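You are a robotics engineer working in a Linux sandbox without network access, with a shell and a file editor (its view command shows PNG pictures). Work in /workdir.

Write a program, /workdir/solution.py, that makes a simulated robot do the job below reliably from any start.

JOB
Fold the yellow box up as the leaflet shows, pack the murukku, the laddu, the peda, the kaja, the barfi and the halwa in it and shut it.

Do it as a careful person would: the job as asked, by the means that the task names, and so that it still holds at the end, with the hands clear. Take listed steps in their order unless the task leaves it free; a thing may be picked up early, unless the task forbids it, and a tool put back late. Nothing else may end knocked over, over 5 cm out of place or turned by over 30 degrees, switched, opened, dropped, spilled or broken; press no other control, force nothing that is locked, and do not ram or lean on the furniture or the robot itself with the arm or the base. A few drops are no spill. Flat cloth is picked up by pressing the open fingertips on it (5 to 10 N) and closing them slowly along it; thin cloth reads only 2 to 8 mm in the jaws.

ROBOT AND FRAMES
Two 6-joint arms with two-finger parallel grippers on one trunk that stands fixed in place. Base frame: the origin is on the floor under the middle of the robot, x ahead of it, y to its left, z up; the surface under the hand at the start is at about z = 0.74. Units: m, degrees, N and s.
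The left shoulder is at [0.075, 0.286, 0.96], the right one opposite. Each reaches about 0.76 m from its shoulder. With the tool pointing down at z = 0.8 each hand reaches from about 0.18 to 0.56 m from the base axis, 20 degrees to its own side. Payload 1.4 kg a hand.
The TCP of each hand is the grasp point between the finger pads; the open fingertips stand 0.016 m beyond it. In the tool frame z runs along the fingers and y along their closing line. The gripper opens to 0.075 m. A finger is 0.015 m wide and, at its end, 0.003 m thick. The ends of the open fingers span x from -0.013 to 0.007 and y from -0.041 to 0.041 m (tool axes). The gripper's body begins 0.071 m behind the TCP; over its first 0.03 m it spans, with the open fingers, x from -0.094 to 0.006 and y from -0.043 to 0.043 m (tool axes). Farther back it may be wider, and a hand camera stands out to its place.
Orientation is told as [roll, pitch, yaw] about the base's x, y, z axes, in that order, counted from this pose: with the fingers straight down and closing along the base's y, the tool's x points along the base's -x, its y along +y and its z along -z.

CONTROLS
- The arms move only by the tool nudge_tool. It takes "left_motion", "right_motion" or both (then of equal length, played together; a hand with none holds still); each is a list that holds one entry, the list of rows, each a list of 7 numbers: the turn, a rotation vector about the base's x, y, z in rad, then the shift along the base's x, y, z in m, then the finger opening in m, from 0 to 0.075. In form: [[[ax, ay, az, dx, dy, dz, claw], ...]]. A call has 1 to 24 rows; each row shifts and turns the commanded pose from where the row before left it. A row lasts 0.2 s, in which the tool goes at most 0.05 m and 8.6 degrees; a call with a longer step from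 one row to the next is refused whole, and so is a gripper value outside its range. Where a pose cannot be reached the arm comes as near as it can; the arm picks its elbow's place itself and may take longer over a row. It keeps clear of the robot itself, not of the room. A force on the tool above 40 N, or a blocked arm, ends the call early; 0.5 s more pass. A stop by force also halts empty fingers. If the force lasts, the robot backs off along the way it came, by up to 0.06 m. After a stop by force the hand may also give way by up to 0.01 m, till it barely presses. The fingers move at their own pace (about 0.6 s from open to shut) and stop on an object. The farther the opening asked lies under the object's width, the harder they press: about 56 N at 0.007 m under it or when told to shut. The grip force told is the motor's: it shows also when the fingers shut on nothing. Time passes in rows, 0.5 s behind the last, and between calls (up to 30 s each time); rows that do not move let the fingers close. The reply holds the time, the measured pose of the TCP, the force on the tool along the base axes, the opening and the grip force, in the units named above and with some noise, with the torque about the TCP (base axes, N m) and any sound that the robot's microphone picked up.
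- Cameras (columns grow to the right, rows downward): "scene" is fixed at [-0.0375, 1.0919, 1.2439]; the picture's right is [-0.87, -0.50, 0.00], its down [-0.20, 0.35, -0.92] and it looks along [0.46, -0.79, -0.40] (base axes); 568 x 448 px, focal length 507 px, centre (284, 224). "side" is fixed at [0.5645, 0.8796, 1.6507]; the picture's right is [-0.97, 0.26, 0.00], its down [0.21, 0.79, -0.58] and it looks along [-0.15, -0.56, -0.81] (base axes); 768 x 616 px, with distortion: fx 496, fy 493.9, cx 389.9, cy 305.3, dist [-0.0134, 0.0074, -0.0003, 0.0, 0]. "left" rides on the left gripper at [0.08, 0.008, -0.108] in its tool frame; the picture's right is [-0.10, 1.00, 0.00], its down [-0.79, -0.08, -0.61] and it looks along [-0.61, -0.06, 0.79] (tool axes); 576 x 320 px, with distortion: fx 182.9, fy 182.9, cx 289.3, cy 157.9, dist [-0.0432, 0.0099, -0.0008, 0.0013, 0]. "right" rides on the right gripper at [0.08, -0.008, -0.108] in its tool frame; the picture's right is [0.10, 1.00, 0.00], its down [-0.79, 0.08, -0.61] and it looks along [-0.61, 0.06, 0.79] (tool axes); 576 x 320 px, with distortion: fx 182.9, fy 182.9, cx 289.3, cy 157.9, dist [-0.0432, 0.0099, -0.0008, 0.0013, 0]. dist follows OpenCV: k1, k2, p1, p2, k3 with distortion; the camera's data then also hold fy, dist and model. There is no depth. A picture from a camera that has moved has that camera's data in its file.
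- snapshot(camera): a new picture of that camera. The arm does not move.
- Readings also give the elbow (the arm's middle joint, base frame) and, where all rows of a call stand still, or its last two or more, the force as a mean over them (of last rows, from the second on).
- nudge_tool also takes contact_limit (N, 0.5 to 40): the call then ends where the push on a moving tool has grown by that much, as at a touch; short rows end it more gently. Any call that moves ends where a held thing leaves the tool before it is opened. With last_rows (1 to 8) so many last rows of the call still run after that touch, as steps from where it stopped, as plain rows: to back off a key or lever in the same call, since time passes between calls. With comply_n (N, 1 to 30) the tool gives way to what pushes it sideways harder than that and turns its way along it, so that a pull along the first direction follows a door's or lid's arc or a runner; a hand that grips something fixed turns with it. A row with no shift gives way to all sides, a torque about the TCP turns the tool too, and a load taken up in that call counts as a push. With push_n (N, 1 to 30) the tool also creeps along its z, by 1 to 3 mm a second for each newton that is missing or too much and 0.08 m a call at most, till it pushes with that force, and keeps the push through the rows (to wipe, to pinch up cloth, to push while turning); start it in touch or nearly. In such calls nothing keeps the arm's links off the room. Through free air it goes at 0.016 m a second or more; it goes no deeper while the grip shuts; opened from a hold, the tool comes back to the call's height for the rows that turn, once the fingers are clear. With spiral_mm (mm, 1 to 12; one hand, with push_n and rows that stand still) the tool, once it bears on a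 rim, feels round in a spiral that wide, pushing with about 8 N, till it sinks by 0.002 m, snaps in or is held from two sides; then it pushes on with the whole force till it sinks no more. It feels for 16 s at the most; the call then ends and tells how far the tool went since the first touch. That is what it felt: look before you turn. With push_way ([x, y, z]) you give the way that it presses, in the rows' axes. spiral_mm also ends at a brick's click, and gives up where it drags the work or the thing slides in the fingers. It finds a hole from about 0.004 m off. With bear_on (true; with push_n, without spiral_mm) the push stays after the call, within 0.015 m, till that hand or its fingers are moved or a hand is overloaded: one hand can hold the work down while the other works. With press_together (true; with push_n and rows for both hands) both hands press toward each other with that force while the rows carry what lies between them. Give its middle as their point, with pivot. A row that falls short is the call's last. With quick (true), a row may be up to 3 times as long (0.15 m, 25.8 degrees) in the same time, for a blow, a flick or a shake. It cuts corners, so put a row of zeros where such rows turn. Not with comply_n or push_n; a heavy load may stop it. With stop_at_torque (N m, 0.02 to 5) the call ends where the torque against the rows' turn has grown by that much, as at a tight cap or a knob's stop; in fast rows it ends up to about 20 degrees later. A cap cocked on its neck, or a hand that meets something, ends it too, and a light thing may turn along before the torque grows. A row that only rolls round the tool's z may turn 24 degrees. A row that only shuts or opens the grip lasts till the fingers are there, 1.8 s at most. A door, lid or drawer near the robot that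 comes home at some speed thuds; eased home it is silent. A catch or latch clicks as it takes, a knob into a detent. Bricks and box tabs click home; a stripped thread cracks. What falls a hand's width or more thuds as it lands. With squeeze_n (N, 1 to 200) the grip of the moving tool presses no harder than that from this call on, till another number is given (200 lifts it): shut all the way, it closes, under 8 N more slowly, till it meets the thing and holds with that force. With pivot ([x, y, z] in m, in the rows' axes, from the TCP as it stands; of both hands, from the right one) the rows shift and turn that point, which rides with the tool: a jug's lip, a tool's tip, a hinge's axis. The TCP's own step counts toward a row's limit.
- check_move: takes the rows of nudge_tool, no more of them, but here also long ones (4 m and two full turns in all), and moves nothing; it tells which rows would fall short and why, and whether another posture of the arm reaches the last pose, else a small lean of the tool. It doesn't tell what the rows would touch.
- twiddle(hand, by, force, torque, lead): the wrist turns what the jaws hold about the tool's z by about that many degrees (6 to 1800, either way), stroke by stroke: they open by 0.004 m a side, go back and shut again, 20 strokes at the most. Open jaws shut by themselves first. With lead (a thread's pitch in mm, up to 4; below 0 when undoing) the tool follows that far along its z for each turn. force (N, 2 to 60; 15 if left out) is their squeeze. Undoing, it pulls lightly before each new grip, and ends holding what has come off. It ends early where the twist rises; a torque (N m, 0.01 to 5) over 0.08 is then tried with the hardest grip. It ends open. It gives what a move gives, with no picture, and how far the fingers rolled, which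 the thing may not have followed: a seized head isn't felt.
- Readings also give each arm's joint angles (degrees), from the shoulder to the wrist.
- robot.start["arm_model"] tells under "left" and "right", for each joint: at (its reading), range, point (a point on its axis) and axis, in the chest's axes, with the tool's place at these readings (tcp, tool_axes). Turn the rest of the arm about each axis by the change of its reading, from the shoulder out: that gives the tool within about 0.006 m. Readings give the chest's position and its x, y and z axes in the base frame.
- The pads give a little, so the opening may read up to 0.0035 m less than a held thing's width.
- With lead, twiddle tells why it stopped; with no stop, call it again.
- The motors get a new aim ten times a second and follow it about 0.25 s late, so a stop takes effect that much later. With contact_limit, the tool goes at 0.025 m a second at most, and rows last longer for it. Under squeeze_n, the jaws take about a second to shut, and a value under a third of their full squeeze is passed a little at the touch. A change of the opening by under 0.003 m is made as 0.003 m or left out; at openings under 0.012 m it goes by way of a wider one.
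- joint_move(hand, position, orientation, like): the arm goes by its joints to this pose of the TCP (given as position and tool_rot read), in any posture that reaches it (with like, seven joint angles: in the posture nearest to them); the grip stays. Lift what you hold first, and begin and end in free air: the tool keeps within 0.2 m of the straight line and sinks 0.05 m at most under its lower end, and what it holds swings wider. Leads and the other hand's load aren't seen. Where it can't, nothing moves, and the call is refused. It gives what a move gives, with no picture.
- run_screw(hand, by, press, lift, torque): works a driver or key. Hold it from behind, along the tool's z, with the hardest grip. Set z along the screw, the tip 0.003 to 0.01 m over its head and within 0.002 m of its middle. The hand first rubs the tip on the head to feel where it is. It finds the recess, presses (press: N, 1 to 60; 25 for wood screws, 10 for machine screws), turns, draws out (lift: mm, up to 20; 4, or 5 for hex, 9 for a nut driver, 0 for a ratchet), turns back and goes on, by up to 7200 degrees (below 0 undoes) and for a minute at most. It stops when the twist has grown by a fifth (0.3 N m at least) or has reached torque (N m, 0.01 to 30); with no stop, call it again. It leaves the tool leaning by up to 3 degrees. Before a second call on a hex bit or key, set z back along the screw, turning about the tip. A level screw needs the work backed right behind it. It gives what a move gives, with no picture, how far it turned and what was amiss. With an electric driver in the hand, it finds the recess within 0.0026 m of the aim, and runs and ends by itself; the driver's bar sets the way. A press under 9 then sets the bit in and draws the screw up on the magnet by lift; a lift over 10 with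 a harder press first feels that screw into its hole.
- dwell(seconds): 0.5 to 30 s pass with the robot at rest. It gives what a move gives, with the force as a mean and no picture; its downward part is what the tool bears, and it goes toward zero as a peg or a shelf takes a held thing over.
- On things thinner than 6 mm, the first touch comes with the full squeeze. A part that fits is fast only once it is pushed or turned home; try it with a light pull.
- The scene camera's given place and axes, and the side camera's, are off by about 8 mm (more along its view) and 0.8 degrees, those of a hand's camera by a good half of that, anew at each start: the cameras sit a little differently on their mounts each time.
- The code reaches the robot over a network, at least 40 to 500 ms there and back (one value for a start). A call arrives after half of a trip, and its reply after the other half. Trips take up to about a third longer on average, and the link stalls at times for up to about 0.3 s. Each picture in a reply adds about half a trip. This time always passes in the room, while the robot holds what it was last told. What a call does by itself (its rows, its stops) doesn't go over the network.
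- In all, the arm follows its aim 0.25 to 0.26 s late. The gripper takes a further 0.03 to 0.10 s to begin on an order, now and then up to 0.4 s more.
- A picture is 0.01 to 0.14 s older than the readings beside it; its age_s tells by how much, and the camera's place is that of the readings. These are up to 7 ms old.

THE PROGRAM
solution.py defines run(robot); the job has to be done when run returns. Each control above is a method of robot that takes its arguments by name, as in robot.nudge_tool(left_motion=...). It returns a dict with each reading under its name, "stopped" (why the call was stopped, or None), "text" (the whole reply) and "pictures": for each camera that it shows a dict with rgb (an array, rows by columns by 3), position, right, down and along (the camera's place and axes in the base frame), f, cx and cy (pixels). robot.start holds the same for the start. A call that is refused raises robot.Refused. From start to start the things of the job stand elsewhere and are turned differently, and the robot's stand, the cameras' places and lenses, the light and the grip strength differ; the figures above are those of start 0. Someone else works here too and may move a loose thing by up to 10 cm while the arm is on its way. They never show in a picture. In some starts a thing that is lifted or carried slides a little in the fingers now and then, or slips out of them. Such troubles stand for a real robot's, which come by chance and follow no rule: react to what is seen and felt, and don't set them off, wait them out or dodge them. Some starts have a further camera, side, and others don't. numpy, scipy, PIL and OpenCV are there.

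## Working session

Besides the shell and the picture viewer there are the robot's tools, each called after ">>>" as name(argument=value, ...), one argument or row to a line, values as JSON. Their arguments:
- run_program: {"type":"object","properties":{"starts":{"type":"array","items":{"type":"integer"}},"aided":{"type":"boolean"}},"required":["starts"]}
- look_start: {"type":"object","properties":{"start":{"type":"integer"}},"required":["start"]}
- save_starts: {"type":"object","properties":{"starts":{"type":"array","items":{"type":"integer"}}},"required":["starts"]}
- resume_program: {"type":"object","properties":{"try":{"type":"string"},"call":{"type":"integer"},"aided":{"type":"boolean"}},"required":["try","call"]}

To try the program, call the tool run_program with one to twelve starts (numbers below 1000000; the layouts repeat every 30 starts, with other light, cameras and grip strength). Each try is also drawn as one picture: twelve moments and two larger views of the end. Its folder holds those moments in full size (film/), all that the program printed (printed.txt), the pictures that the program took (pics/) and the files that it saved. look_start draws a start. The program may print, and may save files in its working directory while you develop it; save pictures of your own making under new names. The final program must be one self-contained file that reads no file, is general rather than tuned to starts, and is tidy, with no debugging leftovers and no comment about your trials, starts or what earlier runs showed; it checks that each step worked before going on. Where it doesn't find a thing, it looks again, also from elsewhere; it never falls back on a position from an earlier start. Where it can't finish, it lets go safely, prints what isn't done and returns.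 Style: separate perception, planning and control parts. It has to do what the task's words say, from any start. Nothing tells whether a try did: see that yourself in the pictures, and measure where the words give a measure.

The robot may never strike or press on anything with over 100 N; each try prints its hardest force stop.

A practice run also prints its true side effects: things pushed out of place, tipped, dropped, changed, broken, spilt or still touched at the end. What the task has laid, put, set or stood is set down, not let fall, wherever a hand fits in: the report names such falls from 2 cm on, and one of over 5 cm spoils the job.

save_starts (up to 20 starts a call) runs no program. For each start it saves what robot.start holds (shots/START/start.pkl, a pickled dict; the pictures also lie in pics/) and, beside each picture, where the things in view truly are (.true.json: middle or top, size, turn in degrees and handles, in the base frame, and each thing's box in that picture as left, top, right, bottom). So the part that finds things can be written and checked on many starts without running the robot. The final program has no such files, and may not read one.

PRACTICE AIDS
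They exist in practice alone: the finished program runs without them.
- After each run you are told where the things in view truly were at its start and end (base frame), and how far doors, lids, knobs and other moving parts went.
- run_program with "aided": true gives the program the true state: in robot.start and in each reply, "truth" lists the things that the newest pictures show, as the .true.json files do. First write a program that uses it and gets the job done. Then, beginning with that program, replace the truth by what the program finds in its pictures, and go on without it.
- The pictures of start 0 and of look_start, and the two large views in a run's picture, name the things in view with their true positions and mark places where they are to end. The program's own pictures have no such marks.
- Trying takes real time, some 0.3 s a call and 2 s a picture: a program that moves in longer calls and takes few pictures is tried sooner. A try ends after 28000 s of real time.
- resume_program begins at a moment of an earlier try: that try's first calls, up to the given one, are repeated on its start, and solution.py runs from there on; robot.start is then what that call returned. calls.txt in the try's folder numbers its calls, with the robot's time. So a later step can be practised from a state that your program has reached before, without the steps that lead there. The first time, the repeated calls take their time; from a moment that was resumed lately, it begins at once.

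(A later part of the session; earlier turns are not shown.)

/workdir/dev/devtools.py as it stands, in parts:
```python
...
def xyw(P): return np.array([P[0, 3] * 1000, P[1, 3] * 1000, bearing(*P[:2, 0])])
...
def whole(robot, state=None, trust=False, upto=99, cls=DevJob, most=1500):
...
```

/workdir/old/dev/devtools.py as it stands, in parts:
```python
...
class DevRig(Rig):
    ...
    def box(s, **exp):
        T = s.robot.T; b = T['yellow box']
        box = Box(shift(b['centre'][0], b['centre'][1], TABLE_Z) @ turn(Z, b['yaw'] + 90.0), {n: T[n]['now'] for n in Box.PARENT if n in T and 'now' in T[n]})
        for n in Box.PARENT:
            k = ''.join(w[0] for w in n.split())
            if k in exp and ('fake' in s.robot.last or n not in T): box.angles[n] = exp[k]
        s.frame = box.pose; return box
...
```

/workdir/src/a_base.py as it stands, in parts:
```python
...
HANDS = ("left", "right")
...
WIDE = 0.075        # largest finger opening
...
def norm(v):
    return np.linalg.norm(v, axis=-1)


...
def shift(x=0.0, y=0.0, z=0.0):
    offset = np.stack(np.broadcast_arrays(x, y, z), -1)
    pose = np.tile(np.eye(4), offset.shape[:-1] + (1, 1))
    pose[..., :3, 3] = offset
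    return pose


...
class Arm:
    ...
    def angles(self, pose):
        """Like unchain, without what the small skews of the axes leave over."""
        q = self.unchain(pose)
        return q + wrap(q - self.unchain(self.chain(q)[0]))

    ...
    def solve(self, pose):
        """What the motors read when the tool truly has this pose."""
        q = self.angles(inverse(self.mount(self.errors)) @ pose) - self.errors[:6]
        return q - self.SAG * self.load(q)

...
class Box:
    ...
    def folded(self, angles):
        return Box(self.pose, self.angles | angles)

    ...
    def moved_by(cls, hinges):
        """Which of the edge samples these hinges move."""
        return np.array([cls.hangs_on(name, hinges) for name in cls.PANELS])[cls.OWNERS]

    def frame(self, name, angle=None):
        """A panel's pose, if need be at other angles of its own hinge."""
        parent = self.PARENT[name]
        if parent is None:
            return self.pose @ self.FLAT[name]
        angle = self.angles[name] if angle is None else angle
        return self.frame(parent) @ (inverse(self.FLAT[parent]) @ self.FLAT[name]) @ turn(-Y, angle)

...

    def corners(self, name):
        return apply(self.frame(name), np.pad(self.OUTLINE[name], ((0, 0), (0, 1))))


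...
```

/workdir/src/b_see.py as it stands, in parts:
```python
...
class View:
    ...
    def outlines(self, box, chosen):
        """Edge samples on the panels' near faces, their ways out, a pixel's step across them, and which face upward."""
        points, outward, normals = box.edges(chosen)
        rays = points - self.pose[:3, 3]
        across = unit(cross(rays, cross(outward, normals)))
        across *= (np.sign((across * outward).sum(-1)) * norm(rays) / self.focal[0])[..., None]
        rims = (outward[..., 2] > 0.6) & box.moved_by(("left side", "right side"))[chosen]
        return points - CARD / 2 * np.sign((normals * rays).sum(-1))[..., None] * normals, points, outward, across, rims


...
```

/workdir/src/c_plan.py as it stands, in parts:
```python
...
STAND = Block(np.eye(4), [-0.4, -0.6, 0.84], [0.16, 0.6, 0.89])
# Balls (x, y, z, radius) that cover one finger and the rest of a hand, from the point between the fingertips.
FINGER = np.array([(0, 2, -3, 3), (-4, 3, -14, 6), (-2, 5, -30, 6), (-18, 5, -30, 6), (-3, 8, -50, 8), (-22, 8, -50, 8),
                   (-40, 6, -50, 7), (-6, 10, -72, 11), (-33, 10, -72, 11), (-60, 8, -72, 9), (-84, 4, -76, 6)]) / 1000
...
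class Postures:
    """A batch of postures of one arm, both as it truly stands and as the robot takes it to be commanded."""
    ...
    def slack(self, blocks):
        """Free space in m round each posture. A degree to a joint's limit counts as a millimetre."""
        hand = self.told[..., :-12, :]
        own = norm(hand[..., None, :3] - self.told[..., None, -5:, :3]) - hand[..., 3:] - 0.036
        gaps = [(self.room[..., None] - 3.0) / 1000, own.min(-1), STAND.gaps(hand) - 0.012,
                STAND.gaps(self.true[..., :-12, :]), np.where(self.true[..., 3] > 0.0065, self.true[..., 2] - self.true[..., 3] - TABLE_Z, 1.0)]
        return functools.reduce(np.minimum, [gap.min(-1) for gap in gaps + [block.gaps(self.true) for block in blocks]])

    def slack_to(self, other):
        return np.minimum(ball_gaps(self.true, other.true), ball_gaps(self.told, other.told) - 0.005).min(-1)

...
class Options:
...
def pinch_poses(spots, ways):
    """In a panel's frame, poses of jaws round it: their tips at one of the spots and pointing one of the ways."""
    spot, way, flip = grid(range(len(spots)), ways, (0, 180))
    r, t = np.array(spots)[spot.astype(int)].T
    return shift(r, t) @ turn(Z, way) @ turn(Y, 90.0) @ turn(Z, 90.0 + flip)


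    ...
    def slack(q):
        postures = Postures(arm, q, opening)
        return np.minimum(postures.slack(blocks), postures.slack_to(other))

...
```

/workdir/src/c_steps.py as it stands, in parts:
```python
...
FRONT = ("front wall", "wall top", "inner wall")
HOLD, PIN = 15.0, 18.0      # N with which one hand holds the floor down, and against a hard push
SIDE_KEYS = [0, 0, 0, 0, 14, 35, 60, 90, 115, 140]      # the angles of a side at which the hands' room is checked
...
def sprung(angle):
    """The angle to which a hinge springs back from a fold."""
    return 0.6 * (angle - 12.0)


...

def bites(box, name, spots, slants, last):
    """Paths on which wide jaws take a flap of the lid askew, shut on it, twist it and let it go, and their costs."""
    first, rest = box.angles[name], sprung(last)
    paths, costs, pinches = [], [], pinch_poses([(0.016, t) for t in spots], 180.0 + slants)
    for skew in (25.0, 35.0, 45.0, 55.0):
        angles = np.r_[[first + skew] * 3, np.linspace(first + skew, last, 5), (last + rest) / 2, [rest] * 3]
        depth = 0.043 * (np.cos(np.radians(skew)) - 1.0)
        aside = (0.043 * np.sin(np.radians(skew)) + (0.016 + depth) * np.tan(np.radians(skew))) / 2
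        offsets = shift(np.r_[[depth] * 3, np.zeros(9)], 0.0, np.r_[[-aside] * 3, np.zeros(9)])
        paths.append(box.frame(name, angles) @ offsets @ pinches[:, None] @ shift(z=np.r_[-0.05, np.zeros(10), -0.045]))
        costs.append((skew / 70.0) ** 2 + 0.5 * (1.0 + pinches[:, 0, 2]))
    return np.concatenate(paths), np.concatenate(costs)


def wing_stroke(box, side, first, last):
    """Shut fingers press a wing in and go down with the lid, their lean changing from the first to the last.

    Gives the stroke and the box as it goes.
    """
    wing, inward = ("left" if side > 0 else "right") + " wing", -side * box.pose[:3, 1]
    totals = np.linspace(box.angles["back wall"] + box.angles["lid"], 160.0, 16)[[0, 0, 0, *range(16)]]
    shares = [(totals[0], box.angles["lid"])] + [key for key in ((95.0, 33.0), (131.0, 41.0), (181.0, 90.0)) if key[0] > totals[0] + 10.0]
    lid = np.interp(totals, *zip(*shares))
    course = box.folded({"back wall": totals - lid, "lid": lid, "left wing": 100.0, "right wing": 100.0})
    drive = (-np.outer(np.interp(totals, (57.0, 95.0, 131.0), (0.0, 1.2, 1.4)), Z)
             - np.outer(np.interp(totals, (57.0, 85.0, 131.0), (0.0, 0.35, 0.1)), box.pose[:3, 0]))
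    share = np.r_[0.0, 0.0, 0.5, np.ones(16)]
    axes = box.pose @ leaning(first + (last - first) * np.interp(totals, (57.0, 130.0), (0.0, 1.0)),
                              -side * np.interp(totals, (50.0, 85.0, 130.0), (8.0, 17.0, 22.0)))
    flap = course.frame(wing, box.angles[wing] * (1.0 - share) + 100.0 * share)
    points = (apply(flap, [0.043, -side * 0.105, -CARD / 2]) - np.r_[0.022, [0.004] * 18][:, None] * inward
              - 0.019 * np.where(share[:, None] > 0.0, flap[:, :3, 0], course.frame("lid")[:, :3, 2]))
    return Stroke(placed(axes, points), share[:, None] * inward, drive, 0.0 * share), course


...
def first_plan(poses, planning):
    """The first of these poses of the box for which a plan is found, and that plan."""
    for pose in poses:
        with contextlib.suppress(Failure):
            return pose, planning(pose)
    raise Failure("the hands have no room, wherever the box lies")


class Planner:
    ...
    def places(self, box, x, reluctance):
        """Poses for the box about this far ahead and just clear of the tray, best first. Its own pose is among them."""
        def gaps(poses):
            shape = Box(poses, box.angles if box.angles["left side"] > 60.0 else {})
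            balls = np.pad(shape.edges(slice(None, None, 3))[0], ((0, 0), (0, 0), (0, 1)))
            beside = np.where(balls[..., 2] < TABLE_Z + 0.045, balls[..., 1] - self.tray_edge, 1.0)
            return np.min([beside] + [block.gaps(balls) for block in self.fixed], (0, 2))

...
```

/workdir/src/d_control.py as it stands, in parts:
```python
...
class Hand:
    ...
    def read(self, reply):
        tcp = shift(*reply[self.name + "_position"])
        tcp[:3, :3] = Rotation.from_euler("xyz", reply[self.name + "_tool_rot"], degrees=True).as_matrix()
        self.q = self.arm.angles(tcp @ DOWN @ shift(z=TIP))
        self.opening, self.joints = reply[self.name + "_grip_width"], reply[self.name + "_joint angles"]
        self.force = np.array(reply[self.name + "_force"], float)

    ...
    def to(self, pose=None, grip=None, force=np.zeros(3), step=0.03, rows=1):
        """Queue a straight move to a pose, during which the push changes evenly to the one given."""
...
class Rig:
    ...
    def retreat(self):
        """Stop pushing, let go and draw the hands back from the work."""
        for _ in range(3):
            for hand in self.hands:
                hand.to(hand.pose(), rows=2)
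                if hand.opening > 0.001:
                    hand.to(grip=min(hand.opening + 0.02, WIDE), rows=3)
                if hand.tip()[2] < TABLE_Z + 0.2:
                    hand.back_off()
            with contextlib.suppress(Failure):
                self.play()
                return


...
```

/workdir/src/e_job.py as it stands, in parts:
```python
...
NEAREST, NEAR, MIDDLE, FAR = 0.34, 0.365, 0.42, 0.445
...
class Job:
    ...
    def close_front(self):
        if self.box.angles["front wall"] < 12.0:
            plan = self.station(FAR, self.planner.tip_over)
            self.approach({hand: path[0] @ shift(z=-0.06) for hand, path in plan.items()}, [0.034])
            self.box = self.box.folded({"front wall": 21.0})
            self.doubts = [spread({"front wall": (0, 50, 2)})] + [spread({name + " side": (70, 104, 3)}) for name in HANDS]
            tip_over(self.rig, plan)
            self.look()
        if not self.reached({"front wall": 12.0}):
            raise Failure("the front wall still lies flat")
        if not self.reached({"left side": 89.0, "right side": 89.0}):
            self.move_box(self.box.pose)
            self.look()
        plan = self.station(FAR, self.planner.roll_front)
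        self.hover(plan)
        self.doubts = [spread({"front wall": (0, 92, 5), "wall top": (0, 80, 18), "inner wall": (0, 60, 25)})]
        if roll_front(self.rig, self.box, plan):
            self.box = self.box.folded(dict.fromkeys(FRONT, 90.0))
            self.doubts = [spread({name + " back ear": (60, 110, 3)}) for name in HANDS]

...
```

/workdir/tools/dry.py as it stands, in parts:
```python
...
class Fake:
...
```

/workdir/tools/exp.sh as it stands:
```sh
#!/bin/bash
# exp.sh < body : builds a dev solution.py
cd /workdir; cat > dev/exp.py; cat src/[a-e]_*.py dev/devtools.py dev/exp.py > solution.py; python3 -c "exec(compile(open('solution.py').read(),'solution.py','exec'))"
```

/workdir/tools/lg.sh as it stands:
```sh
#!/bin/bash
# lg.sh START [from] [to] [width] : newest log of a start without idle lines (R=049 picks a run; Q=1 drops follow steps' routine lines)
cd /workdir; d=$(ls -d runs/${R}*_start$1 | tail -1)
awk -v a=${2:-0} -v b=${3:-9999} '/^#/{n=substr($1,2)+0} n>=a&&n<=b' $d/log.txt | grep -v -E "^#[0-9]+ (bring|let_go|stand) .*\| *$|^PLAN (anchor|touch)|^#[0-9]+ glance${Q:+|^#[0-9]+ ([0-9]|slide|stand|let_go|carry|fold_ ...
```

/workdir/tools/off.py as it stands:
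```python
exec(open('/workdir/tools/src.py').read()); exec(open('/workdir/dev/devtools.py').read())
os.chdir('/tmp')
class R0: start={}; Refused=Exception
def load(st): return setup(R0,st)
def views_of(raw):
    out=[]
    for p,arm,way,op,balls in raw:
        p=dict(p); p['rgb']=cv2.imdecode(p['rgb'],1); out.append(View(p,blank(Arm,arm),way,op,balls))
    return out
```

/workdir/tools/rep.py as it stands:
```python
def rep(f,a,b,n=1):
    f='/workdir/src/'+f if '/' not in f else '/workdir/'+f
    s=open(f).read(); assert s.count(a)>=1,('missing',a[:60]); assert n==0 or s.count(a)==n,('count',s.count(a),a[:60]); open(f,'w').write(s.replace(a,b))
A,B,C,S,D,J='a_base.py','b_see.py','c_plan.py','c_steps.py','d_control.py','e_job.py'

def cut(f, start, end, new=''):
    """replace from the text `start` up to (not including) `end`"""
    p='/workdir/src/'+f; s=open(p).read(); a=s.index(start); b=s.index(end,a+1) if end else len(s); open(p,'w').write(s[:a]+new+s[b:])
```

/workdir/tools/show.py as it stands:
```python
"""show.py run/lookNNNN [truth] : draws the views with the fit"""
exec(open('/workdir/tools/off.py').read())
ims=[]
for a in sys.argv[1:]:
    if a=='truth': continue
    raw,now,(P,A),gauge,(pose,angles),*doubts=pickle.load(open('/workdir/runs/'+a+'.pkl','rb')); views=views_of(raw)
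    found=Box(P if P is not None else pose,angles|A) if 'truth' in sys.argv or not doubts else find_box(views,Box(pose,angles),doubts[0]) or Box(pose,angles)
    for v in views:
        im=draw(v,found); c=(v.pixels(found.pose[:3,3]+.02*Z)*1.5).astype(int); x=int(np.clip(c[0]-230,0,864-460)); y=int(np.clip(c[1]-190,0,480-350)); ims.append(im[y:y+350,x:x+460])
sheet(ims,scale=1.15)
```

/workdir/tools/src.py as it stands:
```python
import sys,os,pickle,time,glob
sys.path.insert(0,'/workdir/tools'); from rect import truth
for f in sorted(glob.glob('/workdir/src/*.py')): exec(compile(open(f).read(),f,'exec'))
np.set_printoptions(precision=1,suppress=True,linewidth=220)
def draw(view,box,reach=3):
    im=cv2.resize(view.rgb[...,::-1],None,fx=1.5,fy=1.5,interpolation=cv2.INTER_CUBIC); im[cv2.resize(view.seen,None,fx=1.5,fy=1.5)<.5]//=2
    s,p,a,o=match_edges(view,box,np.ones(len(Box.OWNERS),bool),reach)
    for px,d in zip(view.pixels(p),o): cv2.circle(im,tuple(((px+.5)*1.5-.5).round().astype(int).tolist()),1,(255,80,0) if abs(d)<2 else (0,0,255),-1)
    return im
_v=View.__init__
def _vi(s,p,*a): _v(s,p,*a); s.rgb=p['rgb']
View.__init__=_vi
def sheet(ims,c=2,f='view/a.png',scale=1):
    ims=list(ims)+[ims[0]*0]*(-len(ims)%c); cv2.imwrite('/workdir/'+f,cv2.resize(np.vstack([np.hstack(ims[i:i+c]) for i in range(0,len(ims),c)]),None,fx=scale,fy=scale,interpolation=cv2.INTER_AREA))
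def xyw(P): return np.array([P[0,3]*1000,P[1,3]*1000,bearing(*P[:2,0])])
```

```bash
cd /workdir; sed -n 215,335p src/b_see.py; cat tools/looks.py; R=058 tools/lg.sh 9 365 420 170 | head -40; python3 tools/show.py 058_start9/look0370
```

```text
def search_angles(views, box, doubt):
    """The box with that row of a doubt's angles which fits the pictures best, in its edges and in its area."""
    telling = Box.moved_by(doubt) & (Box.SAMPLES[:, 1] > 0.01)
    boxes = [box.folded(dict(zip(doubt, row))) for row in zip(*doubt.values())]
    edges = sum(evidence(view, box.folded(doubt), telling, slack).sum(1) for view in views for slack in (2.0, 5.0))
    areas = np.array([sum(np.vdot(view.yellow, view.cover(shape)) for view in views) for shape in boxes])
    return boxes[(edges + areas / 60.0).argmax()]


def find_box(views, box, doubts):
    """Find the box near where it should be, or else anywhere about. Gives None if the pictures don't fit.

    Each doubt gives, for some hinges, rows of angles that they may have.
    """
    doubted = [name for doubt in doubts for name in doubt]
    sure = ~Box.moved_by(doubted)
    spreads = {name: 6.0 if name in doubted else 2.0 for name, angle in box.angles.items() if name in doubted or angle > 8.0}
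    best, top = None, 0.55
    for wide in (False, True):
        found = fit_box(views, search_box(views, box, sure, 0.12) if wide else box, {}, (12, 8, 5, 3), sure)[0]
        for doubt in doubts:
            found = search_angles(views, found, doubt)
        found, due, shown = fit_box(views, found, spreads, (6, 4, 3, 3))
        if best is None: find_box.log = (wide, due, shown)  # DEV
        if shown.sum() > top * max(due.sum(), 70.0):
            find_box.log = (wide, due, shown)  # DEV
            best, top = found, shown.sum() / due.sum() + 0.02
        if top > 0.82:
            break
    return best


def box_has_moved(views, box):
    """Whether pictures from close by speak against the box's pose."""
    found, due, shown = fit_box(views, box, {}, (12, 8, 5, 3))
    box_has_moved.log = (due.sum(), shown.sum(), norm(found.corners("floor") - box.corners("floor")).max() * 1000)  # DEV
    return due.sum() > 30 and (shown.sum() < 0.35 * due.sum() or norm(found.corners("floor") - box.corners("floor")).max() > 0.006)


def find_blank(views, box):
    """Find the flat blank and calibrate the arms on it. Gives the box and the share of its outline that fits."""
    box = search_box(views, box, Box.moved_by(("floor",)), 0.2)
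    box, due, shown = fit_box(views, box, {}, (30, 24, 16, 10, 6, 4, 3, 3), calibrate=True)
    return box, shown.sum() / max(due.sum(), 100.0)


def patches(mask, least):
    """The outlines of the patches in a mask that are at least so many pixels wide, largest first."""
    mask = cv2.morphologyEx(mask.astype(np.uint8), cv2.MORPH_OPEN, cv2.getStructuringElement(cv2.MORPH_ELLIPSE, (least, least)))
    outlines = cv2.findContours(mask, cv2.RETR_EXTERNAL, cv2.CHAIN_APPROX_NONE)[0]
    return [outline[:, 0] for outline in sorted(outlines, key=cv2.contourArea, reverse=True)]


def colour_share(views, colour, cells):
    """The share of the views of each cell in which it has that colour; nan where no view shows it."""
    seen = sum(view.sample(view.seen, cells) for view in views)
    return sum(view.sample(view.coloured(colour), cells) for view in views) / np.where(seen > 0.0, seen, np.nan)


def find_tray(views):
    """The tray's pose, or None if it isn't seen whole."""
    cells = table_cells(TABLE_Z + TRAY[2] - 0.002)
    for outline in patches(colour_share(views, "tray", cells) >= 0.5, 3)[:2]:
        centre, size, angle = cv2.minAreaRect(cells[outline[:, 1], outline[:, 0], :2].astype(np.float32))
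        if np.abs(np.sort(size)[::-1] - TRAY[:2]).max() < 0.016:
            return shift(*centre, TABLE_Z) @ turn(Z, wrap(angle + 90.0 * (size[0] < size[1]), 180.0))
    return None


def find_leaflet(views, box):
    """The x and y at which the leaflet begins, to the left of the box, or None."""
    cells = table_cells(TABLE_Z)
    beside = apply(inverse(box.pose), cells)[..., 1] > 0.16
    for outline in patches(beside & (cells[..., 0] > 0.3) & (colour_share(views, "table", cells) < 0.3), 9)[:1]:
        x, y = cells[outline[:, 1], outline[:, 0], :2].T
        return x[y < y.min() + 0.2].min(), y.min()
    return None


@functools.cache
def sweet_shape(name):
    """Points on a sweet's surface, from the middle of its foot."""
    around, z = grid(np.radians(np.arange(0, 360, 15)), np.sin(np.radians(np.arange(-90, 91, 22.5))))
    x, y, (plan, profile) = np.cos(around), np.sin(around), LOOKS[name][2:]
    radius = (1.0 - np.abs(z) ** profile) ** (1 / profile) / (np.abs(x) ** plan + np.abs(y) ** plan) ** (1 / plan)
    return np.c_[radius * x, radius * y, z + 1.0] / 2 * SWEETS[name]


def fit_sweet(view, name, outline):
    """The pose at which a sweet would best fill an outline, and by how many m the two shapes differ."""
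    ways = turn(Z, np.arange(0.0, 360.0, 15.0))[:, :2, 0].T
    middle = TRAY_Z + SWEETS[name][2] / 2
    centre = (outline.min(0) + outline.max(0)) / 2
    poses = shift(*view.point(centre, middle)[:2], TRAY_Z) @ turn(Z, np.arange(-90.0, 90.0, 3.0))
    misses = (outline @ ways).max(0) - (view.pixels(apply(poses, sweet_shape(name))) @ ways).max(1)
    offsets = misses @ ways.T / 12
    misses -= offsets @ ways
    misfits = np.hypot(misses.std(1), 0.4 * misses.mean(1))
    place = view.point(centre + offsets[misfits.argmin()], middle)
    return placed(poses[misfits.argmin()], [*place[:2], TRAY_Z]), misfits.min() * norm(place - view.pose[:3, 3]) / view.focal[0]


def find_sweets(view, tray, known):
    """The sweets that a picture shows whole: how doubtful each is, and its pose. Known poses help to tell them apart."""
    inner = cv2.erode(view.seen, np.ones((3, 3), np.uint8))
    mask = cv2.morphologyEx(view.coloured("brown", "cream", "white", "red"), cv2.MORPH_CLOSE, np.ones((3, 3), np.uint8))
    fits = []
    for outline in patches(mask, 7):
        place = view.point(outline.mean(0), TRAY_Z)
        if inner[outline[:, 1], outline[:, 0]].all() and norm(place - view.pose[:3, 3]) < 0.5 and place[1] > tray[1, 3] - 0.17:
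            inside = cv2.erode(cv2.fillPoly(np.zeros_like(mask), [outline], 1), np.ones((5, 5), np.uint8))
            tint = np.median(view.tint[inside > 0], 0)
            for name, look in LOOKS.items():
                pose, misfit = fit_sweet(view, name, outline)
                strayed = min(norm((pose - known.get(name, pose))[:3, 3]) / 0.03, 1.5)
                fits.append((norm([misfit / 0.0015, strayed, *(tint - look[:2]) / (0.04 + 0.12 * np.abs(look[:2]))]), pose))
    doubts = np.minimum(np.reshape([doubt for doubt, _ in fits], (-1, len(LOOKS))), 4.0)
    return {list(LOOKS)[k]: fits[patch * len(LOOKS) + k] for patch, k in zip(*linear_sum_assignment(doubts)) if doubts[patch, k] < 4.0}


"""looks.py pattern... : re-run find_box on saved looks, print errors vs truth (only the bad unless V=1)"""
import os; os.environ["OMP_NUM_THREADS"]=os.environ["OPENBLAS_NUM_THREADS"]="1"
exec(open('/workdir/tools/off.py').read())
os.environ['OMP_NUM_THREADS']='1'
def one(f):
    raw,now,(P,A),gauge,(pose,angles),doubts=pickle.load(open(f,'rb')); views=views_of(raw)
    found=find_box(views,Box(pose,angles),doubts); wide,due,shown=find_box.log; doubted=[n for d in doubts for n in d]
    txt=f"{f[14:-4]} {'wide '*wide}{shown.sum():.0f}/{due.sum():.0f}"
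    if not found: return txt+' NONE',True,{}
    e=np.zeros(3) if P is None else xyw(inverse(P)@found.pose); err={n:found.angles[n]-A[n] for n in A}
    bad=norm(e[:2])>4 or any(abs(v)>(14 if n in FRONT[1:] else 8 if 'wing' in n or 'tuck' in n else 4.5) for n,v in err.items())
    return txt+f" e {fmt(e)} "+' '.join(f"{KEY[n]}={found.angles[n]:.0f}({v:+.0f})" for n,v in err.items() if n in doubted or abs(v)>4),bad,{n:v for n,v in err.items() if n in doubted}
if __name__=='__main__':
    import multiprocessing as mp
    fs=[f for p in sys.argv[1:] for f in sorted(glob.glob('/workdir/runs/'+(p if 'look' in p else p+'*/look')+'*.pkl'))]
    cv2.setNumThreads(0)
    with mp.Pool(2) as pool: R=pool.map(one,fs)
    for t,bad,_ in R:
        if bad or os.environ.get('V'): print(t)
    print(len(R),'looks',sum(b for _,b,_ in R),'bad;',' '.join(f"{KEY[n]} {np.median(v):+.1f}/{np.median(np.abs(v)):.1f}" for n in Box.PANELS for v in [[e[n] for _,_,e in R if n in e]] if v))
#365 roll_front l -83,54,81 e 3,0,-2 F 0,-1,-2 g60 r 5,-45,6 e -7,-2,-1 F -3,-2,14 | wt=79 
#366 let_go r 5,-45,66 e -1,2,1 F 0,0,-2 | 443,138,0 
#370 LOOK 392/426 449,138,0 e -4,1,0 lfe=102(+12) lbe=87(-5) rbe=86(-7) WRONG
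```

View /workdir/view/a.png

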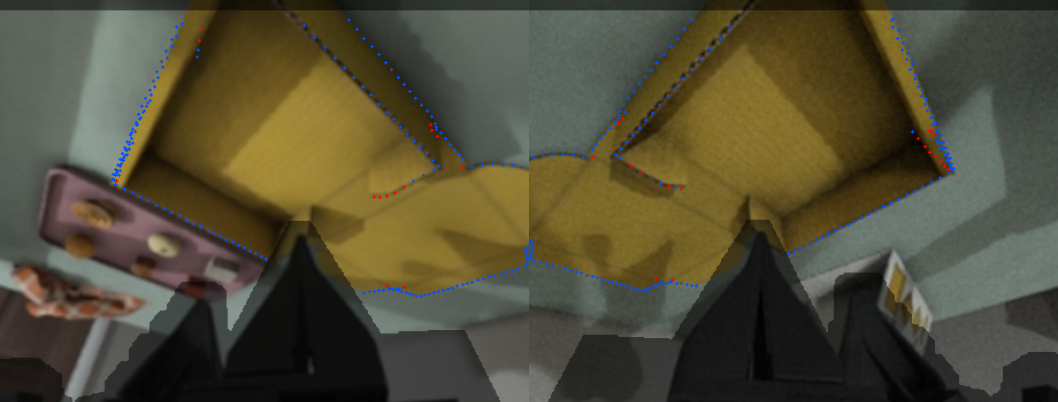

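```bash
cd /workdir
python3 - <<'E'
exec(open('/workdir/tools/rep.py').read())
rep(B,'''        rims = (outward[..., 2] > 0.6) & box.moved_by(("left side", "right side"))[chosen]
''','''        rims = (outward[..., 2] > 0.6) & box.rims()[chosen]
''')
rep(A,'''    def corners(self, name):''','''    def rims(self):
        """Which of the edge samples belong to the sides, or to ears that no other panel covers."""
        covered = [f"{hand} {end} ear" for end, roof in (("front", "wall top"), ("back", "lid")) for hand in HANDS if np.min(self.angles[roof]) > 50.0]
        return self.moved_by(("left side", "right side")) & ~self.moved_by(covered)

    def corners(self, name):''')
rep(D,"hand.to(grip=min(hand.opening + 0.02, WIDE), rows=3)","hand.to(grip=np.clip(hand.opening + 0.02, 0.055, WIDE), rows=4)")
rep(J,'''"wall top": (0, 80, 18), "inner wall": (0, 60, 25)})]''','''"wall top": (0, 80, 15), "inner wall": (0, 105, 20)})]''')
rep(J,'''self.box.folded(dict.fromkeys(FRONT, 90.0))''','''self.box.folded(LATCHED)''')
rep(S,'HOLD, PIN =','LATCHED = {"front wall": 90.0, "wall top": 81.0, "inner wall": 99.0, "left front ear": 90.0, "right front ear": 90.0}\nHOLD, PIN =')
E
V=1 python3 tools/looks.py 058_start9/look0370; tools/exp.sh <<'E'
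def run(robot): whole(robot, state='058_start9/state370.pkl', most=800)
E
```

```text
058_start9/look0370 392/421 e -4,1,0 wt=91(+12) iw=90(-10) lfe=99(+10) lbe=87(-5) rbe=86(-7)
1 looks 1 bad; lbe -5.4/5.4 rbe -7.1/7.1
```

>>> resume_program(
  try="058_start9",
  call=370,
  aided=true,
)

```text
start 9: the program ran to its end; ended at 968 s after 95 calls; force stops 0; side effects: none; picture: runs/063_start9/film.png
truly, at the start (base frame, m): yellow box middle [0.363, 0.128, 0.741], turned -82.0 degrees; murukku middle [0.351, -0.092, 0.753], turned -106.0 degrees; yellow box inside top [0.364, 0.128, 0.743], turned -82.0 degrees; laddu middle [0.349, -0.181, 0.761], turned -99.0 degrees; peda middle [0.437, -0.093, 0.753], turned -92.0 degrees; kaja middle [0.435, -0.183, 0.753], turned -85.0 degrees; barfi middle [0.523, -0.095, 0.753], turned -78.0 degrees; halwa middle [0.521, -0.185, 0.754], turned -71.0 degrees; yellow box right front ear middle [0.267, -0.008, 0.741], turned to -0.0 degrees (shut 90.0, open 0.0); yellow box front wall middle [0.251, 0.113, 0.741], turned to -0.0 degrees (shut 90.0, open 0.0); yellow box wall top middle [0.223, 0.109, 0.741], turned to -0.0 degrees (shut 90.0, open 0.0); yellow box inner wall middle [0.195, 0.105, 0.741], turned to -0.0 degrees (shut 90.0, open 0.0); yellow box right side middle [0.379, 0.006, 0.741], turned to 0.0 degrees (shut 90.0, open 0.0); pink tray middle [0.436, -0.138, 0.747], turned -91.0 degrees; dishcloth middle [0.356, -0.447, 0.759], its own corners [[0.314, -0.424, 0.741], [0.311, -0.503, 0.747], [0.453, -0.494, 0.742], [0.5, -0.372, 0.741]], 27% lying open; yellow box left front ear middle [0.235, 0.234, 0.741], turned to -0.0 degrees (shut 90.0, open 0.0)
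truly, at the end (base frame, m): yellow box middle [0.317, 0.192, 0.741], turned -136.0 degrees; murukku middle [0.351, -0.092, 0.753], turned -106.0 degrees; yellow box inside top [0.319, 0.191, 0.743], turned -136.0 degrees; laddu middle [0.349, -0.182, 0.761], turned -99.0 degrees; peda middle [0.437, -0.093, 0.753], turned -92.0 degrees; kaja middle [0.435, -0.183, 0.753], turned -85.0 degrees; barfi middle [0.523, -0.095, 0.753], turned -78.0 degrees; halwa middle [0.521, -0.185, 0.754], turned -71.0 degrees; yellow box wall top middle [0.259, 0.252, 0.793], turned to 79.9 degrees (shut 90.0, open 0.0); yellow box left front ear middle [0.307, 0.298, 0.766], turned to 89.6 degrees (shut 90.0, open 0.0); dishcloth middle [0.356, -0.447, 0.759], its own corners [[0.314, -0.424, 0.741], [0.311, -0.503, 0.747], [0.453, -0.494, 0.742], [0.5, -0.372, 0.741]], 27% lying open; yellow box front wall middle [0.257, 0.254, 0.767], turned to 89.5 degrees (shut 90.0, open 0.0); yellow box inner wall middle [0.262, 0.249, 0.769], turned to 99.1 degrees (shut 90.0, open 0.0); yellow box left side middle [0.386, 0.259, 0.767], turned to 91.5 degrees (shut 90.0, open 0.0); yellow box right front ear middle [0.211, 0.205, 0.767], turned to 89.6 degrees (shut 90.0, open 0.0); yellow box left back ear middle [0.423, 0.18, 0.766], turned to 91.9 degrees (shut 90.0, open 0.0)
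truly, parts that move: yellow box right front ear turns from 90 (shut) to 0 (open) degrees: -0 at the start, -63.6 to 160.8 on the way, 89.6 at the end; yellow box front wall turns from 90 (shut) to 0 (open) degrees: -0 at the start, -0 to 90.7 on the way, 89.5 at the end; yellow box wall top turns from 90 (shut) to 0 (open) degrees: -0 at the start, -0 to 96 on the way, 79.9 at the end; yellow box inner wall turns from 90 (shut) to 0 (open) degrees: -0 at the start, -0 to 105.9 on the way, 99.1 at the end; yellow box right side turns from 90 (shut) to 0 (open) degrees: 0 at the start, 0 to 157.1 on the way, 90.2 at the end; yellow box left front ear turns from 90 (shut) to 0 (open) degrees: -0 at the start, -69 to 172 on the way, 89.6 at the end; yellow box left side turns from 90 (shut) to 0 (open) degrees: 0 at the start, 0 to 158.2 on the way, 91.5 at the end; yellow box left back ear turns from 90 (shut) to 0 (open) degrees: 0 at the start, -68.9 to 167.5 on the way, 91.9 at the end
Trying again: the hands have no room, wherever the box lies
Trying again: the hands have no room, wherever the box lies
Trying again: the hands have no room, wherever the box lies
Trying again: the hands have no room, wherever the box lies
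Trying again: the hands have no room, wherever the box lies
Trying again: the hands have no room, wherever the box lies
GAVE UP fold the tuck flap it did not work, though tried again and again
```

```bash
cd /workdir; R=063 tools/lg.sh 9 370 445 170
```

```text
#370 DONE raise the right side t=728 real=0 cpu=1
#370 DONE raise the left side t=728 real=0 cpu=1
#370 DONE fold the right front ear t=728 real=0 cpu=1
#370 DONE fold the left front ear t=728 real=0 cpu=1
#370 DONE fold the right back ear t=728 real=0 cpu=1
#370 DONE fold the left back ear t=728 real=0 cpu=1
#370 DONE roll the front wall over t=728 real=0 cpu=1
PLAN lift the lid r19:0.71 l27:0.15 gap 147
#372 bring l -83,84,80 e 5,-2,1 F -1,-1,0 g40 | 443,138,0 fw=90 iw=100 lfe=90 ls=92 rbe=93 rfe=90 rs=89 wt=79 
#373 bring r -160,-518,210 e -1,0,-2 F 2,1,1 | lbe=93 
#376 lift_lid l -179,48,29 e 20,-9,17 F 1,-1,4 g9 | 381,113,1 t20 lbe=92 ls=91 
#377 bring r 126,-163,53 e -3,-1,-3 F -3,-1,2 | 380,113,1 t20 rbe=92 
#378 lift_lid r 135,-109,27 e 2,-2,1 F -4,-2,2 | l=-1 
#379 lift_lid l -169,48,28 e 26,-9,23 F -2,4,12 g9 | 387,114,2 t3 l=6 rw=6 wt=81 
#380 20/110 t2.5 r 113,-110,69 e -5,-9,-17 F 3,-1,-5 | 388,113,2 t4 rw=5 
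#381 35/110 t4.0 r 89,-110,94 e -8,-9,-17 F 4,-2,-5 | bw=57 
#382 53/110 t4.0 r 53,-110,115 e -8,2,-2 F 4,0,-2 | 387,112,1 t5 rw=4 
#383 76/110 t3.1 r 0,-110,124 e 7,-5,-6 F 6,-1,0 | 381,107,-2 t6 l=18 
#384 101/110 t4.0 r -37,-110,113 e -4,-2,-10 F 4,0,0 | 382,108,-1 t4 rbe=93 rw=1 wt=80 
#385 110/110 t2.8 r -49,-110,106 e -1,-2,-6 F 3,0,0 | 383,108,-1 t3 l=64 
#386 lift_lid r 113,-163,83 e -2,-1,-2 F 3,1,-2 | 385,110,1 t2 
#387 lift_lid l -171,78,80 e 1,0,-3 F 1,-1,-1 g40 | 376,124,-2 iw=99 l=28 
#389 bring l -45,51,174 e 4,1,0 F -2,0,0 | lbe=93 
#392 LOOK 275/295 386,123,-2 e 1,0,1 bw=37 l=31(+2)
#392 DONE raise the back wall t=788 real=65 cpu=4
PLAN crease the wings l117:0.63 r48:0.87 gap 20
PLAN move the box l0:0.99 r1:0.99 gap 67
#397 carry l -49,77,36 e 7,1,1 F 2,2,1 r -42,-133,36 e -5,-4,-1 F 2,-2,-1 | 331,92,-3 ls=92 rbe=92 rs=90 
#398 carry l -49,99,86 e 3,1,-3 F -1,-1,-2 r -42,-155,86 e -2,1,1 F 0,0,-1
#402 LOOK 403/453 339,92,-2 e -1,0,1 fw=83(-7) ls=90(-2) rs=91(+0)
PLAN crease the wings l117:0.61 r48:0.87 gap 16
#407 bite l 180,108,140 e 3,4,-1 F 0,1,1 g64 r 178,-108,141 e 0,-2,0 F -3,-1,0 g64 | bw=39 
#408 bite l 164,105,147 e 5,3,-3 F 4,1,0 g2 r 166,-107,146 e -1,-4,-1 F 3,-1,-2 g2 | 331,100,-6 bw=35 lbe=92 lw=38 l=32 rw=22 
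#409 bite l 159,87,149 e 6,3,1 F -3,1,-2 g2 r 159,-87,149 e 3,3,3 F -1,-3,2 g2 | 338,104,-5 bw=38 lw=110 l=29 rw=104 
#410 bite l 144,119,186 e 2,-1,-4 F 0,0,-1 g26 r 125,-125,163 e -2,-1,-4 F 2,2,-1 g26 | 334,99,-5 lw=57 l=30 rw=54 
#414 LOOK 263/281 344,98,-5 e 1,0,1 bw=35 l=32(+2) lw=56(-1) rw=53(-1)
#414 DONE fold the wings t=850 real=132 cpu=15
PLAN crease the tuck flap r18:0.04 l10:1.00 gap 37
#419 crease_tuck l -83,72,29 e 1,0,-2 F 0,0,1 g9 | 337,98,-5 iw=100 
#420 bite r 204,0,194 e 3,-2,2 F -4,-3,-0 g64 | l=29 
#421 bite r 192,0,198 e -1,-2,2 F 3,0,2 g2 | l=37 tf=22 
#422 bite r 177,0,179 e -3,0,-4 F -2,-1,1 g2 | 337,99,-5 l=35 tf=120 
#423 bite r 167,-39,210 e -3,0,-4 F 1,2,-1 g26 | 338,100,-4 l=29 tf=62 
#424 crease_tuck l -83,72,89 e 3,-1,-1 F 0,-1,-1 g40 | iw=99 
#426 bring r 40,-59,176 e 37,17,29 F 1,-3,2 g2 | 286,206,-44 t18 l=68 rw=53 tf=16 
#428 LOOK wide 38/229 NONE
#428 FAIL the hands have no room, wherever the box lies
#429 retreat l 79,27,231 e 1,2,-1 F 0,0,-1 r 200,-22,205 e 5,2,1 F 0,0,0 g55 | 292,220,-47 bw=32 l=31 tf=36 
#432 STOP bring the move was stopped: stopped in row 7 (right hand): the held thing left the tool; the commanded pose is now the measured one | 317,192,-46
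#435 bring l -44,12,211 e 2,1,0 F -1,-1,-1 | l=28 
#436 bring r 10,-82,202 e 2,-1,-1 F 0,1,1 | rbe=91 
#438 LOOK 299/424 327,193,-46 e -1,1,1 lfe=84(-6) rfe=85(-5)
#438 FAIL the hands have no room, wherever the box lies
#439 retreat l -77,1,211 e 1,0,0 F -1,-1,-2 r -20,-113,258 e 3,1,1 F 0,-1,-2
#443 LOOK 230/369 324,198,-45 e -6,2,1 lfe=83(-6) rfe=85(-4) WRONG
#443 FAIL the hands have no room, wherever the box lies
#444 retreat l -76,20,208 e 1,0,0 F 1,-1,-2 r 39,-89,212 e -2,0,-1 F 1,0,-1
```

```bash
cd /workdir; ls runs/063_start9/film; sed -n 1,12p runs/063_start9/calls.txt | cut -c1-150; python3 - <<'E'
exec(open('/workdir/tools/off.py').read())
job,rig=load('058_start9/state370.pkl'); box=job.box
target, plan = first_plan(job.planner.places(box, NEAR, 0.0), functools.partial(job.planner.lift_lid, box))
print(xyw(target)); (w,path),(h,P)=plan.items()
q=h.arm.solve(P); print(q.round(), P[:,:3,3]*1000, P[:,:3,2].round(2), P[:,:3,0].round(2))
ps=Postures(h.arm,q,0.009); print(ps.slack([])*1000, STAND.gaps(ps.true).min(-1)*1000, STAND.gaps(ps.true).argmin(-1), ps.true.shape)
print((ps.true[...,2]-ps.true[...,3]-.74)[1]*1000)
hand=ps.true[...,:-12,:]; own=norm(hand[...,None,:3]-ps.true[...,None,-12:,:3])-hand[...,3:]-.036; print(own[1].min(0)*1000, own[1].argmin(0))
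E
```

```text
00_0s.png
01_39s.png
02_80s.png
03_118s.png
04_165s.png
05_236s.png
06_298s.png
07_415s.png
08_578s.png
09_721s.png
10_846s.png
11_968s.png
1 0.9 s joint_move
2 1.9 s joint_move
3 4.1 s nudge_tool
4 6.1 s nudge_tool
5 6.4 s snapshot
6 6.8 s snapshot
7 10.7 s nudge_tool
8 11.0 s snapshot
9 11.3 s snapshot
10 14.1 s nudge_tool
11 14.4 s snapshot
12 14.8 s snapshot
[365. 132.   0.]
[[ -4.  34. 123.  28.  60.  84.]
 [ -4.  22. 146.  17.  60.  85.]
 [ -5.  17. 162. -10.  58.  84.]] [[369.5 191.2 768.5]
 [281.8 186.  768.5]
 [273.3 186.  768.7]] [[-0.  -0.5 -0.9]
 [ 0.  -0.5 -0.9]
 [ 0.2 -0.5 -0.8]] [[-0.  -0.9  0.5]
 [ 0.  -0.9  0.5]
 [-0.1 -0.9  0.5]]
[30.6 26.   9.5] [25.9 25.9 25.9] [53 53 53] (3, 54, 4)
[ 29.3  33.8  48.6  40.6  63.4  53.8  45.8  77.9  64.3  52.8  47.2  29.3  33.8  48.7  40.7  63.5  54.   45.9  78.   64.5  52.9  47.3  61.5  61.4  61.3  77.6  77.5  77.3  94.7  94.6  94.4  84.7 110.6 136.6 162.5  74.6
 139.9 152.4 165.  169.8 126.1 173.1 199.2 244.4 289.6 334.8 380.  425.2 421.2 372.2 323.1 274.1 225.  175.9]
[-18.5  27.7  76.7 126.5 176.6 226.8 226.8 191.3 162.7 143.6 136.8 143.5] [34 34 34 34 34 34 34 34 34 34 34 34]
```

```bash
cd /workdir
python3 - <<'E'
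exec(open('/workdir/tools/rep.py').read())
cut(C,'FINGER = np.array','PALM = ','''FINGER = np.array([(0, 2, -3, 3), (-4, 3, -14, 6), (-2, 5, -30, 6), (-3, 8, -50, 8), (-22, 8, -50, 8), (-6, 10, -72, 11), (-33, 10, -72, 11),
                   (-11, 4, -22, 6), (-18, 5, -30, 6), (-25, 5, -37, 6), (-32, 6, -43, 6), (-40, 6, -50, 7), (-49, 6, -58, 7),
                   (-60, 8, -68, 9), (-73, 6, -73, 7), (-84, 4, -76, 6)]) / 1000
''')
cut(S,'def bites','def wing_stroke','''def bites(box, name, spots, slants, last):
    """Paths on which wide jaws take a flap of the lid askew, shut on it, twist it and let it go, and their costs."""
    first, rest = box.angles[name], sprung(last)
    paths, costs, pinches = [], [], pinch_poses([(0.016, t) for t in spots], 180.0 + slants)
    pinches = pinches[pinches[:, 0, 0] + pinches[:, 0, 2] < -0.1]     # the fingers' slanted edges stay off the lid
    ends, askew = np.r_[1.0, np.zeros(10), 1.0], np.r_[np.ones(3), np.zeros(9)]
    for skew in np.unique(np.maximum(np.array([25.0, 35.0, 45.0, 55.0]) - first, 0.0)):
        angles = np.r_[[first + skew] * 3, np.linspace(first + skew, last, 5), (last + rest) / 2, [rest] * 3]
        depth = 0.043 * (np.cos(np.radians(skew)) - 1.0)
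        aside = (0.043 * np.sin(np.radians(skew)) + (0.016 + depth) * np.tan(np.radians(skew))) / 2
        paths.append(box.frame(name, angles) @ shift(depth * askew + 0.032 * ends, 0.0, -aside * askew) @ pinches[:, None] @ shift(z=-0.018 * ends))
        costs.append((skew / 70.0) ** 2 + 0.5 * (1.0 + pinches[:, 0, 2]))
    return np.concatenate(paths), np.concatenate(costs)


''')
E
(python3 tools/dry.py $(seq 0 14) > /tmp/d1 2>&1 & python3 tools/dry.py $(seq 15 29) > /tmp/d2 2>&1; wait); cat /tmp/d1 /tmp/d2 | cut -c1-170
```

```text
Still running in the background as job /tmp/bash_jobs.1000/1b7999b812a0 (pid 12056).
```

```bash
cat /tmp/d1 /tmp/d2 | uniq | cut -c1-150
```

```text
0 calls 349 t 756 cpu 76 365,136,0 420,124,0 365,124,0 460,124,0 365,100,10 340,84,0
1 calls 352 t 793 cpu 52 365,236,0 420,224,0 365,224,0 460,224,0 340,184,0
2 calls 352 t 770 cpu 65 365,192,0 420,180,0 365,180,0 445,164,10 340,140,0
3 calls 351 t 768 cpu 66 365,188,0 420,172,0 365,172,0 460,172,0 340,136,0
4 calls 355 t 769 cpu 64 365,184,0 420,172,0 365,172,0 460,172,0 340,132,0
5 calls 349 t 752 cpu 70 365,136,0 420,124,0 365,124,0 460,124,0 365,96,10 340,84,0
6 calls 346 t 760 cpu 62 365,188,0 420,172,0 365,172,0 460,172,0 340,136,0
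7 calls 354 t 771 cpu 64 365,188,0 420,172,0 365,172,0 460,172,0 340,136,0
8 calls 342 t 743 cpu 76 361,54,-6 420,28,0 365,28,0 460,28,0 340,0,0
9 calls 351 t 754 cpu 75 365,140,0 420,128,0 365,128,0 460,128,0 365,104,10 340,88,0
Trying again: no free way for the hands
GAVE UP fold the right back ear it did not work, though tried again and again
10 calls 183 t 348 cpu 37 365,256,0 420,244,0 365,244,0
11 calls 349 t 754 cpu 71 365,136,0 420,124,0 365,124,0 460,124,0 365,96,10 340,84,0
12 calls 348 t 756 cpu 74 365,36,0 420,24,0 365,24,0 460,24,0 340,0,0
13 calls 345 t 750 cpu 75 382,35,2 420,28,0 365,28,0 460,28,0 340,0,0
14 calls 343 t 742 cpu 78 374,35,-4 420,24,0 365,24,0 445,8,10 340,0,0
15 calls 350 t 763 cpu 74 365,36,0 420,24,0 365,24,0 460,24,0 340,0,0
16 calls 348 t 750 cpu 76 365,92,0 420,80,0 365,80,0 460,80,0 365,56,10 340,40,0
17 calls 344 t 742 cpu 76 361,94,3 420,72,0 365,72,0 460,72,0 365,48,10 340,36,0
18 calls 348 t 780 cpu 55 365,236,0 420,224,0 365,224,0 460,224,0 340,184,0
19 calls 352 t 774 cpu 63 365,188,0 420,172,0 365,172,0 460,172,0 340,136,0
20 calls 350 t 782 cpu 53 348,247,2 365,236,0 420,224,0 365,224,0 460,224,0 340,184,0
21 calls 353 t 769 cpu 80 365,88,0 420,72,0 365,72,0 460,72,0 365,48,10 340,36,0
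22 calls 350 t 766 cpu 72 365,140,0 420,128,0 365,128,0 460,128,0 365,104,10 340,88,0
23 calls 347 t 751 cpu 77 365,36,0 420,24,0 365,24,0 460,24,0 340,0,0
24 calls 352 t 783 cpu 53 365,236,0 420,224,0 365,224,0 460,224,0 340,184,0
25 calls 350 t 755 cpu 75 365,88,0 420,72,0 365,72,0 460,72,0 365,48,10 340,36,0
26 calls 349 t 754 cpu 71 365,88,0 420,72,0 365,72,0 460,72,0 365,48,10 340,36,0
27 calls 353 t 761 cpu 61 365,188,0 420,172,0 365,172,0 460,172,0 340,136,0
28 calls 353 t 762 cpu 62 365,188,0 420,172,0 365,172,0 460,172,0 340,136,0
29 calls 342 t 740 cpu 58 354,194,5 420,172,0 365,172,0 460,172,0 340,136,0
```

```bash
cd /workdir; grep -E "PLAN|FAIL" /tmp/dry/10/log.txt | tail -4; cat > /tmp/t10.py <<'E'
import os; os.environ['U']='5'
src=open('/workdir/tools/dry.py').read().split("if __name__")[0]; exec(src)
_pm=plan_moves
def plan_moves(hands,goals,blocks):
    try: return _pm(hands,goals,blocks)
    except Failure:
        P={h:Postures(h.arm,h.arm.solve(p)) for h,p in goals.items()}
        for h,p in goals.items(): print(h.name,h.arm.solve(p).round(),h.aim.round(),P[h].slack(blocks),(p[:3,3]*1000).round())
        print(P[hands[0]].slack_to(P[hands[1]])); sys.exit()
os.chdir('/tmp/dry/10'); whole(Fake(10),cls=DryJob,upto=5)
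E
python3 /tmp/t10.py
```

```text
PLAN fold the right back ear l27:0.85 r1147:0.73 gap 17
#175 FAIL no free way for the hands
PLAN fold the right back ear l27:0.85 r1147:0.73 gap 17
#178 FAIL no free way for the hands
left [ 33.  62.  50.  78. 105. -91.] [ -7.   8. 119.  46.  67. -49.] 0.007300049078290542 [497. 125. 811.]
right [ 64.  59.  68.   5. 102.  70.] [62. 51. 57. 43. 98. 19.] 0.010492770865124484 [345. 294. 808.]
-0.008533801344964728
```

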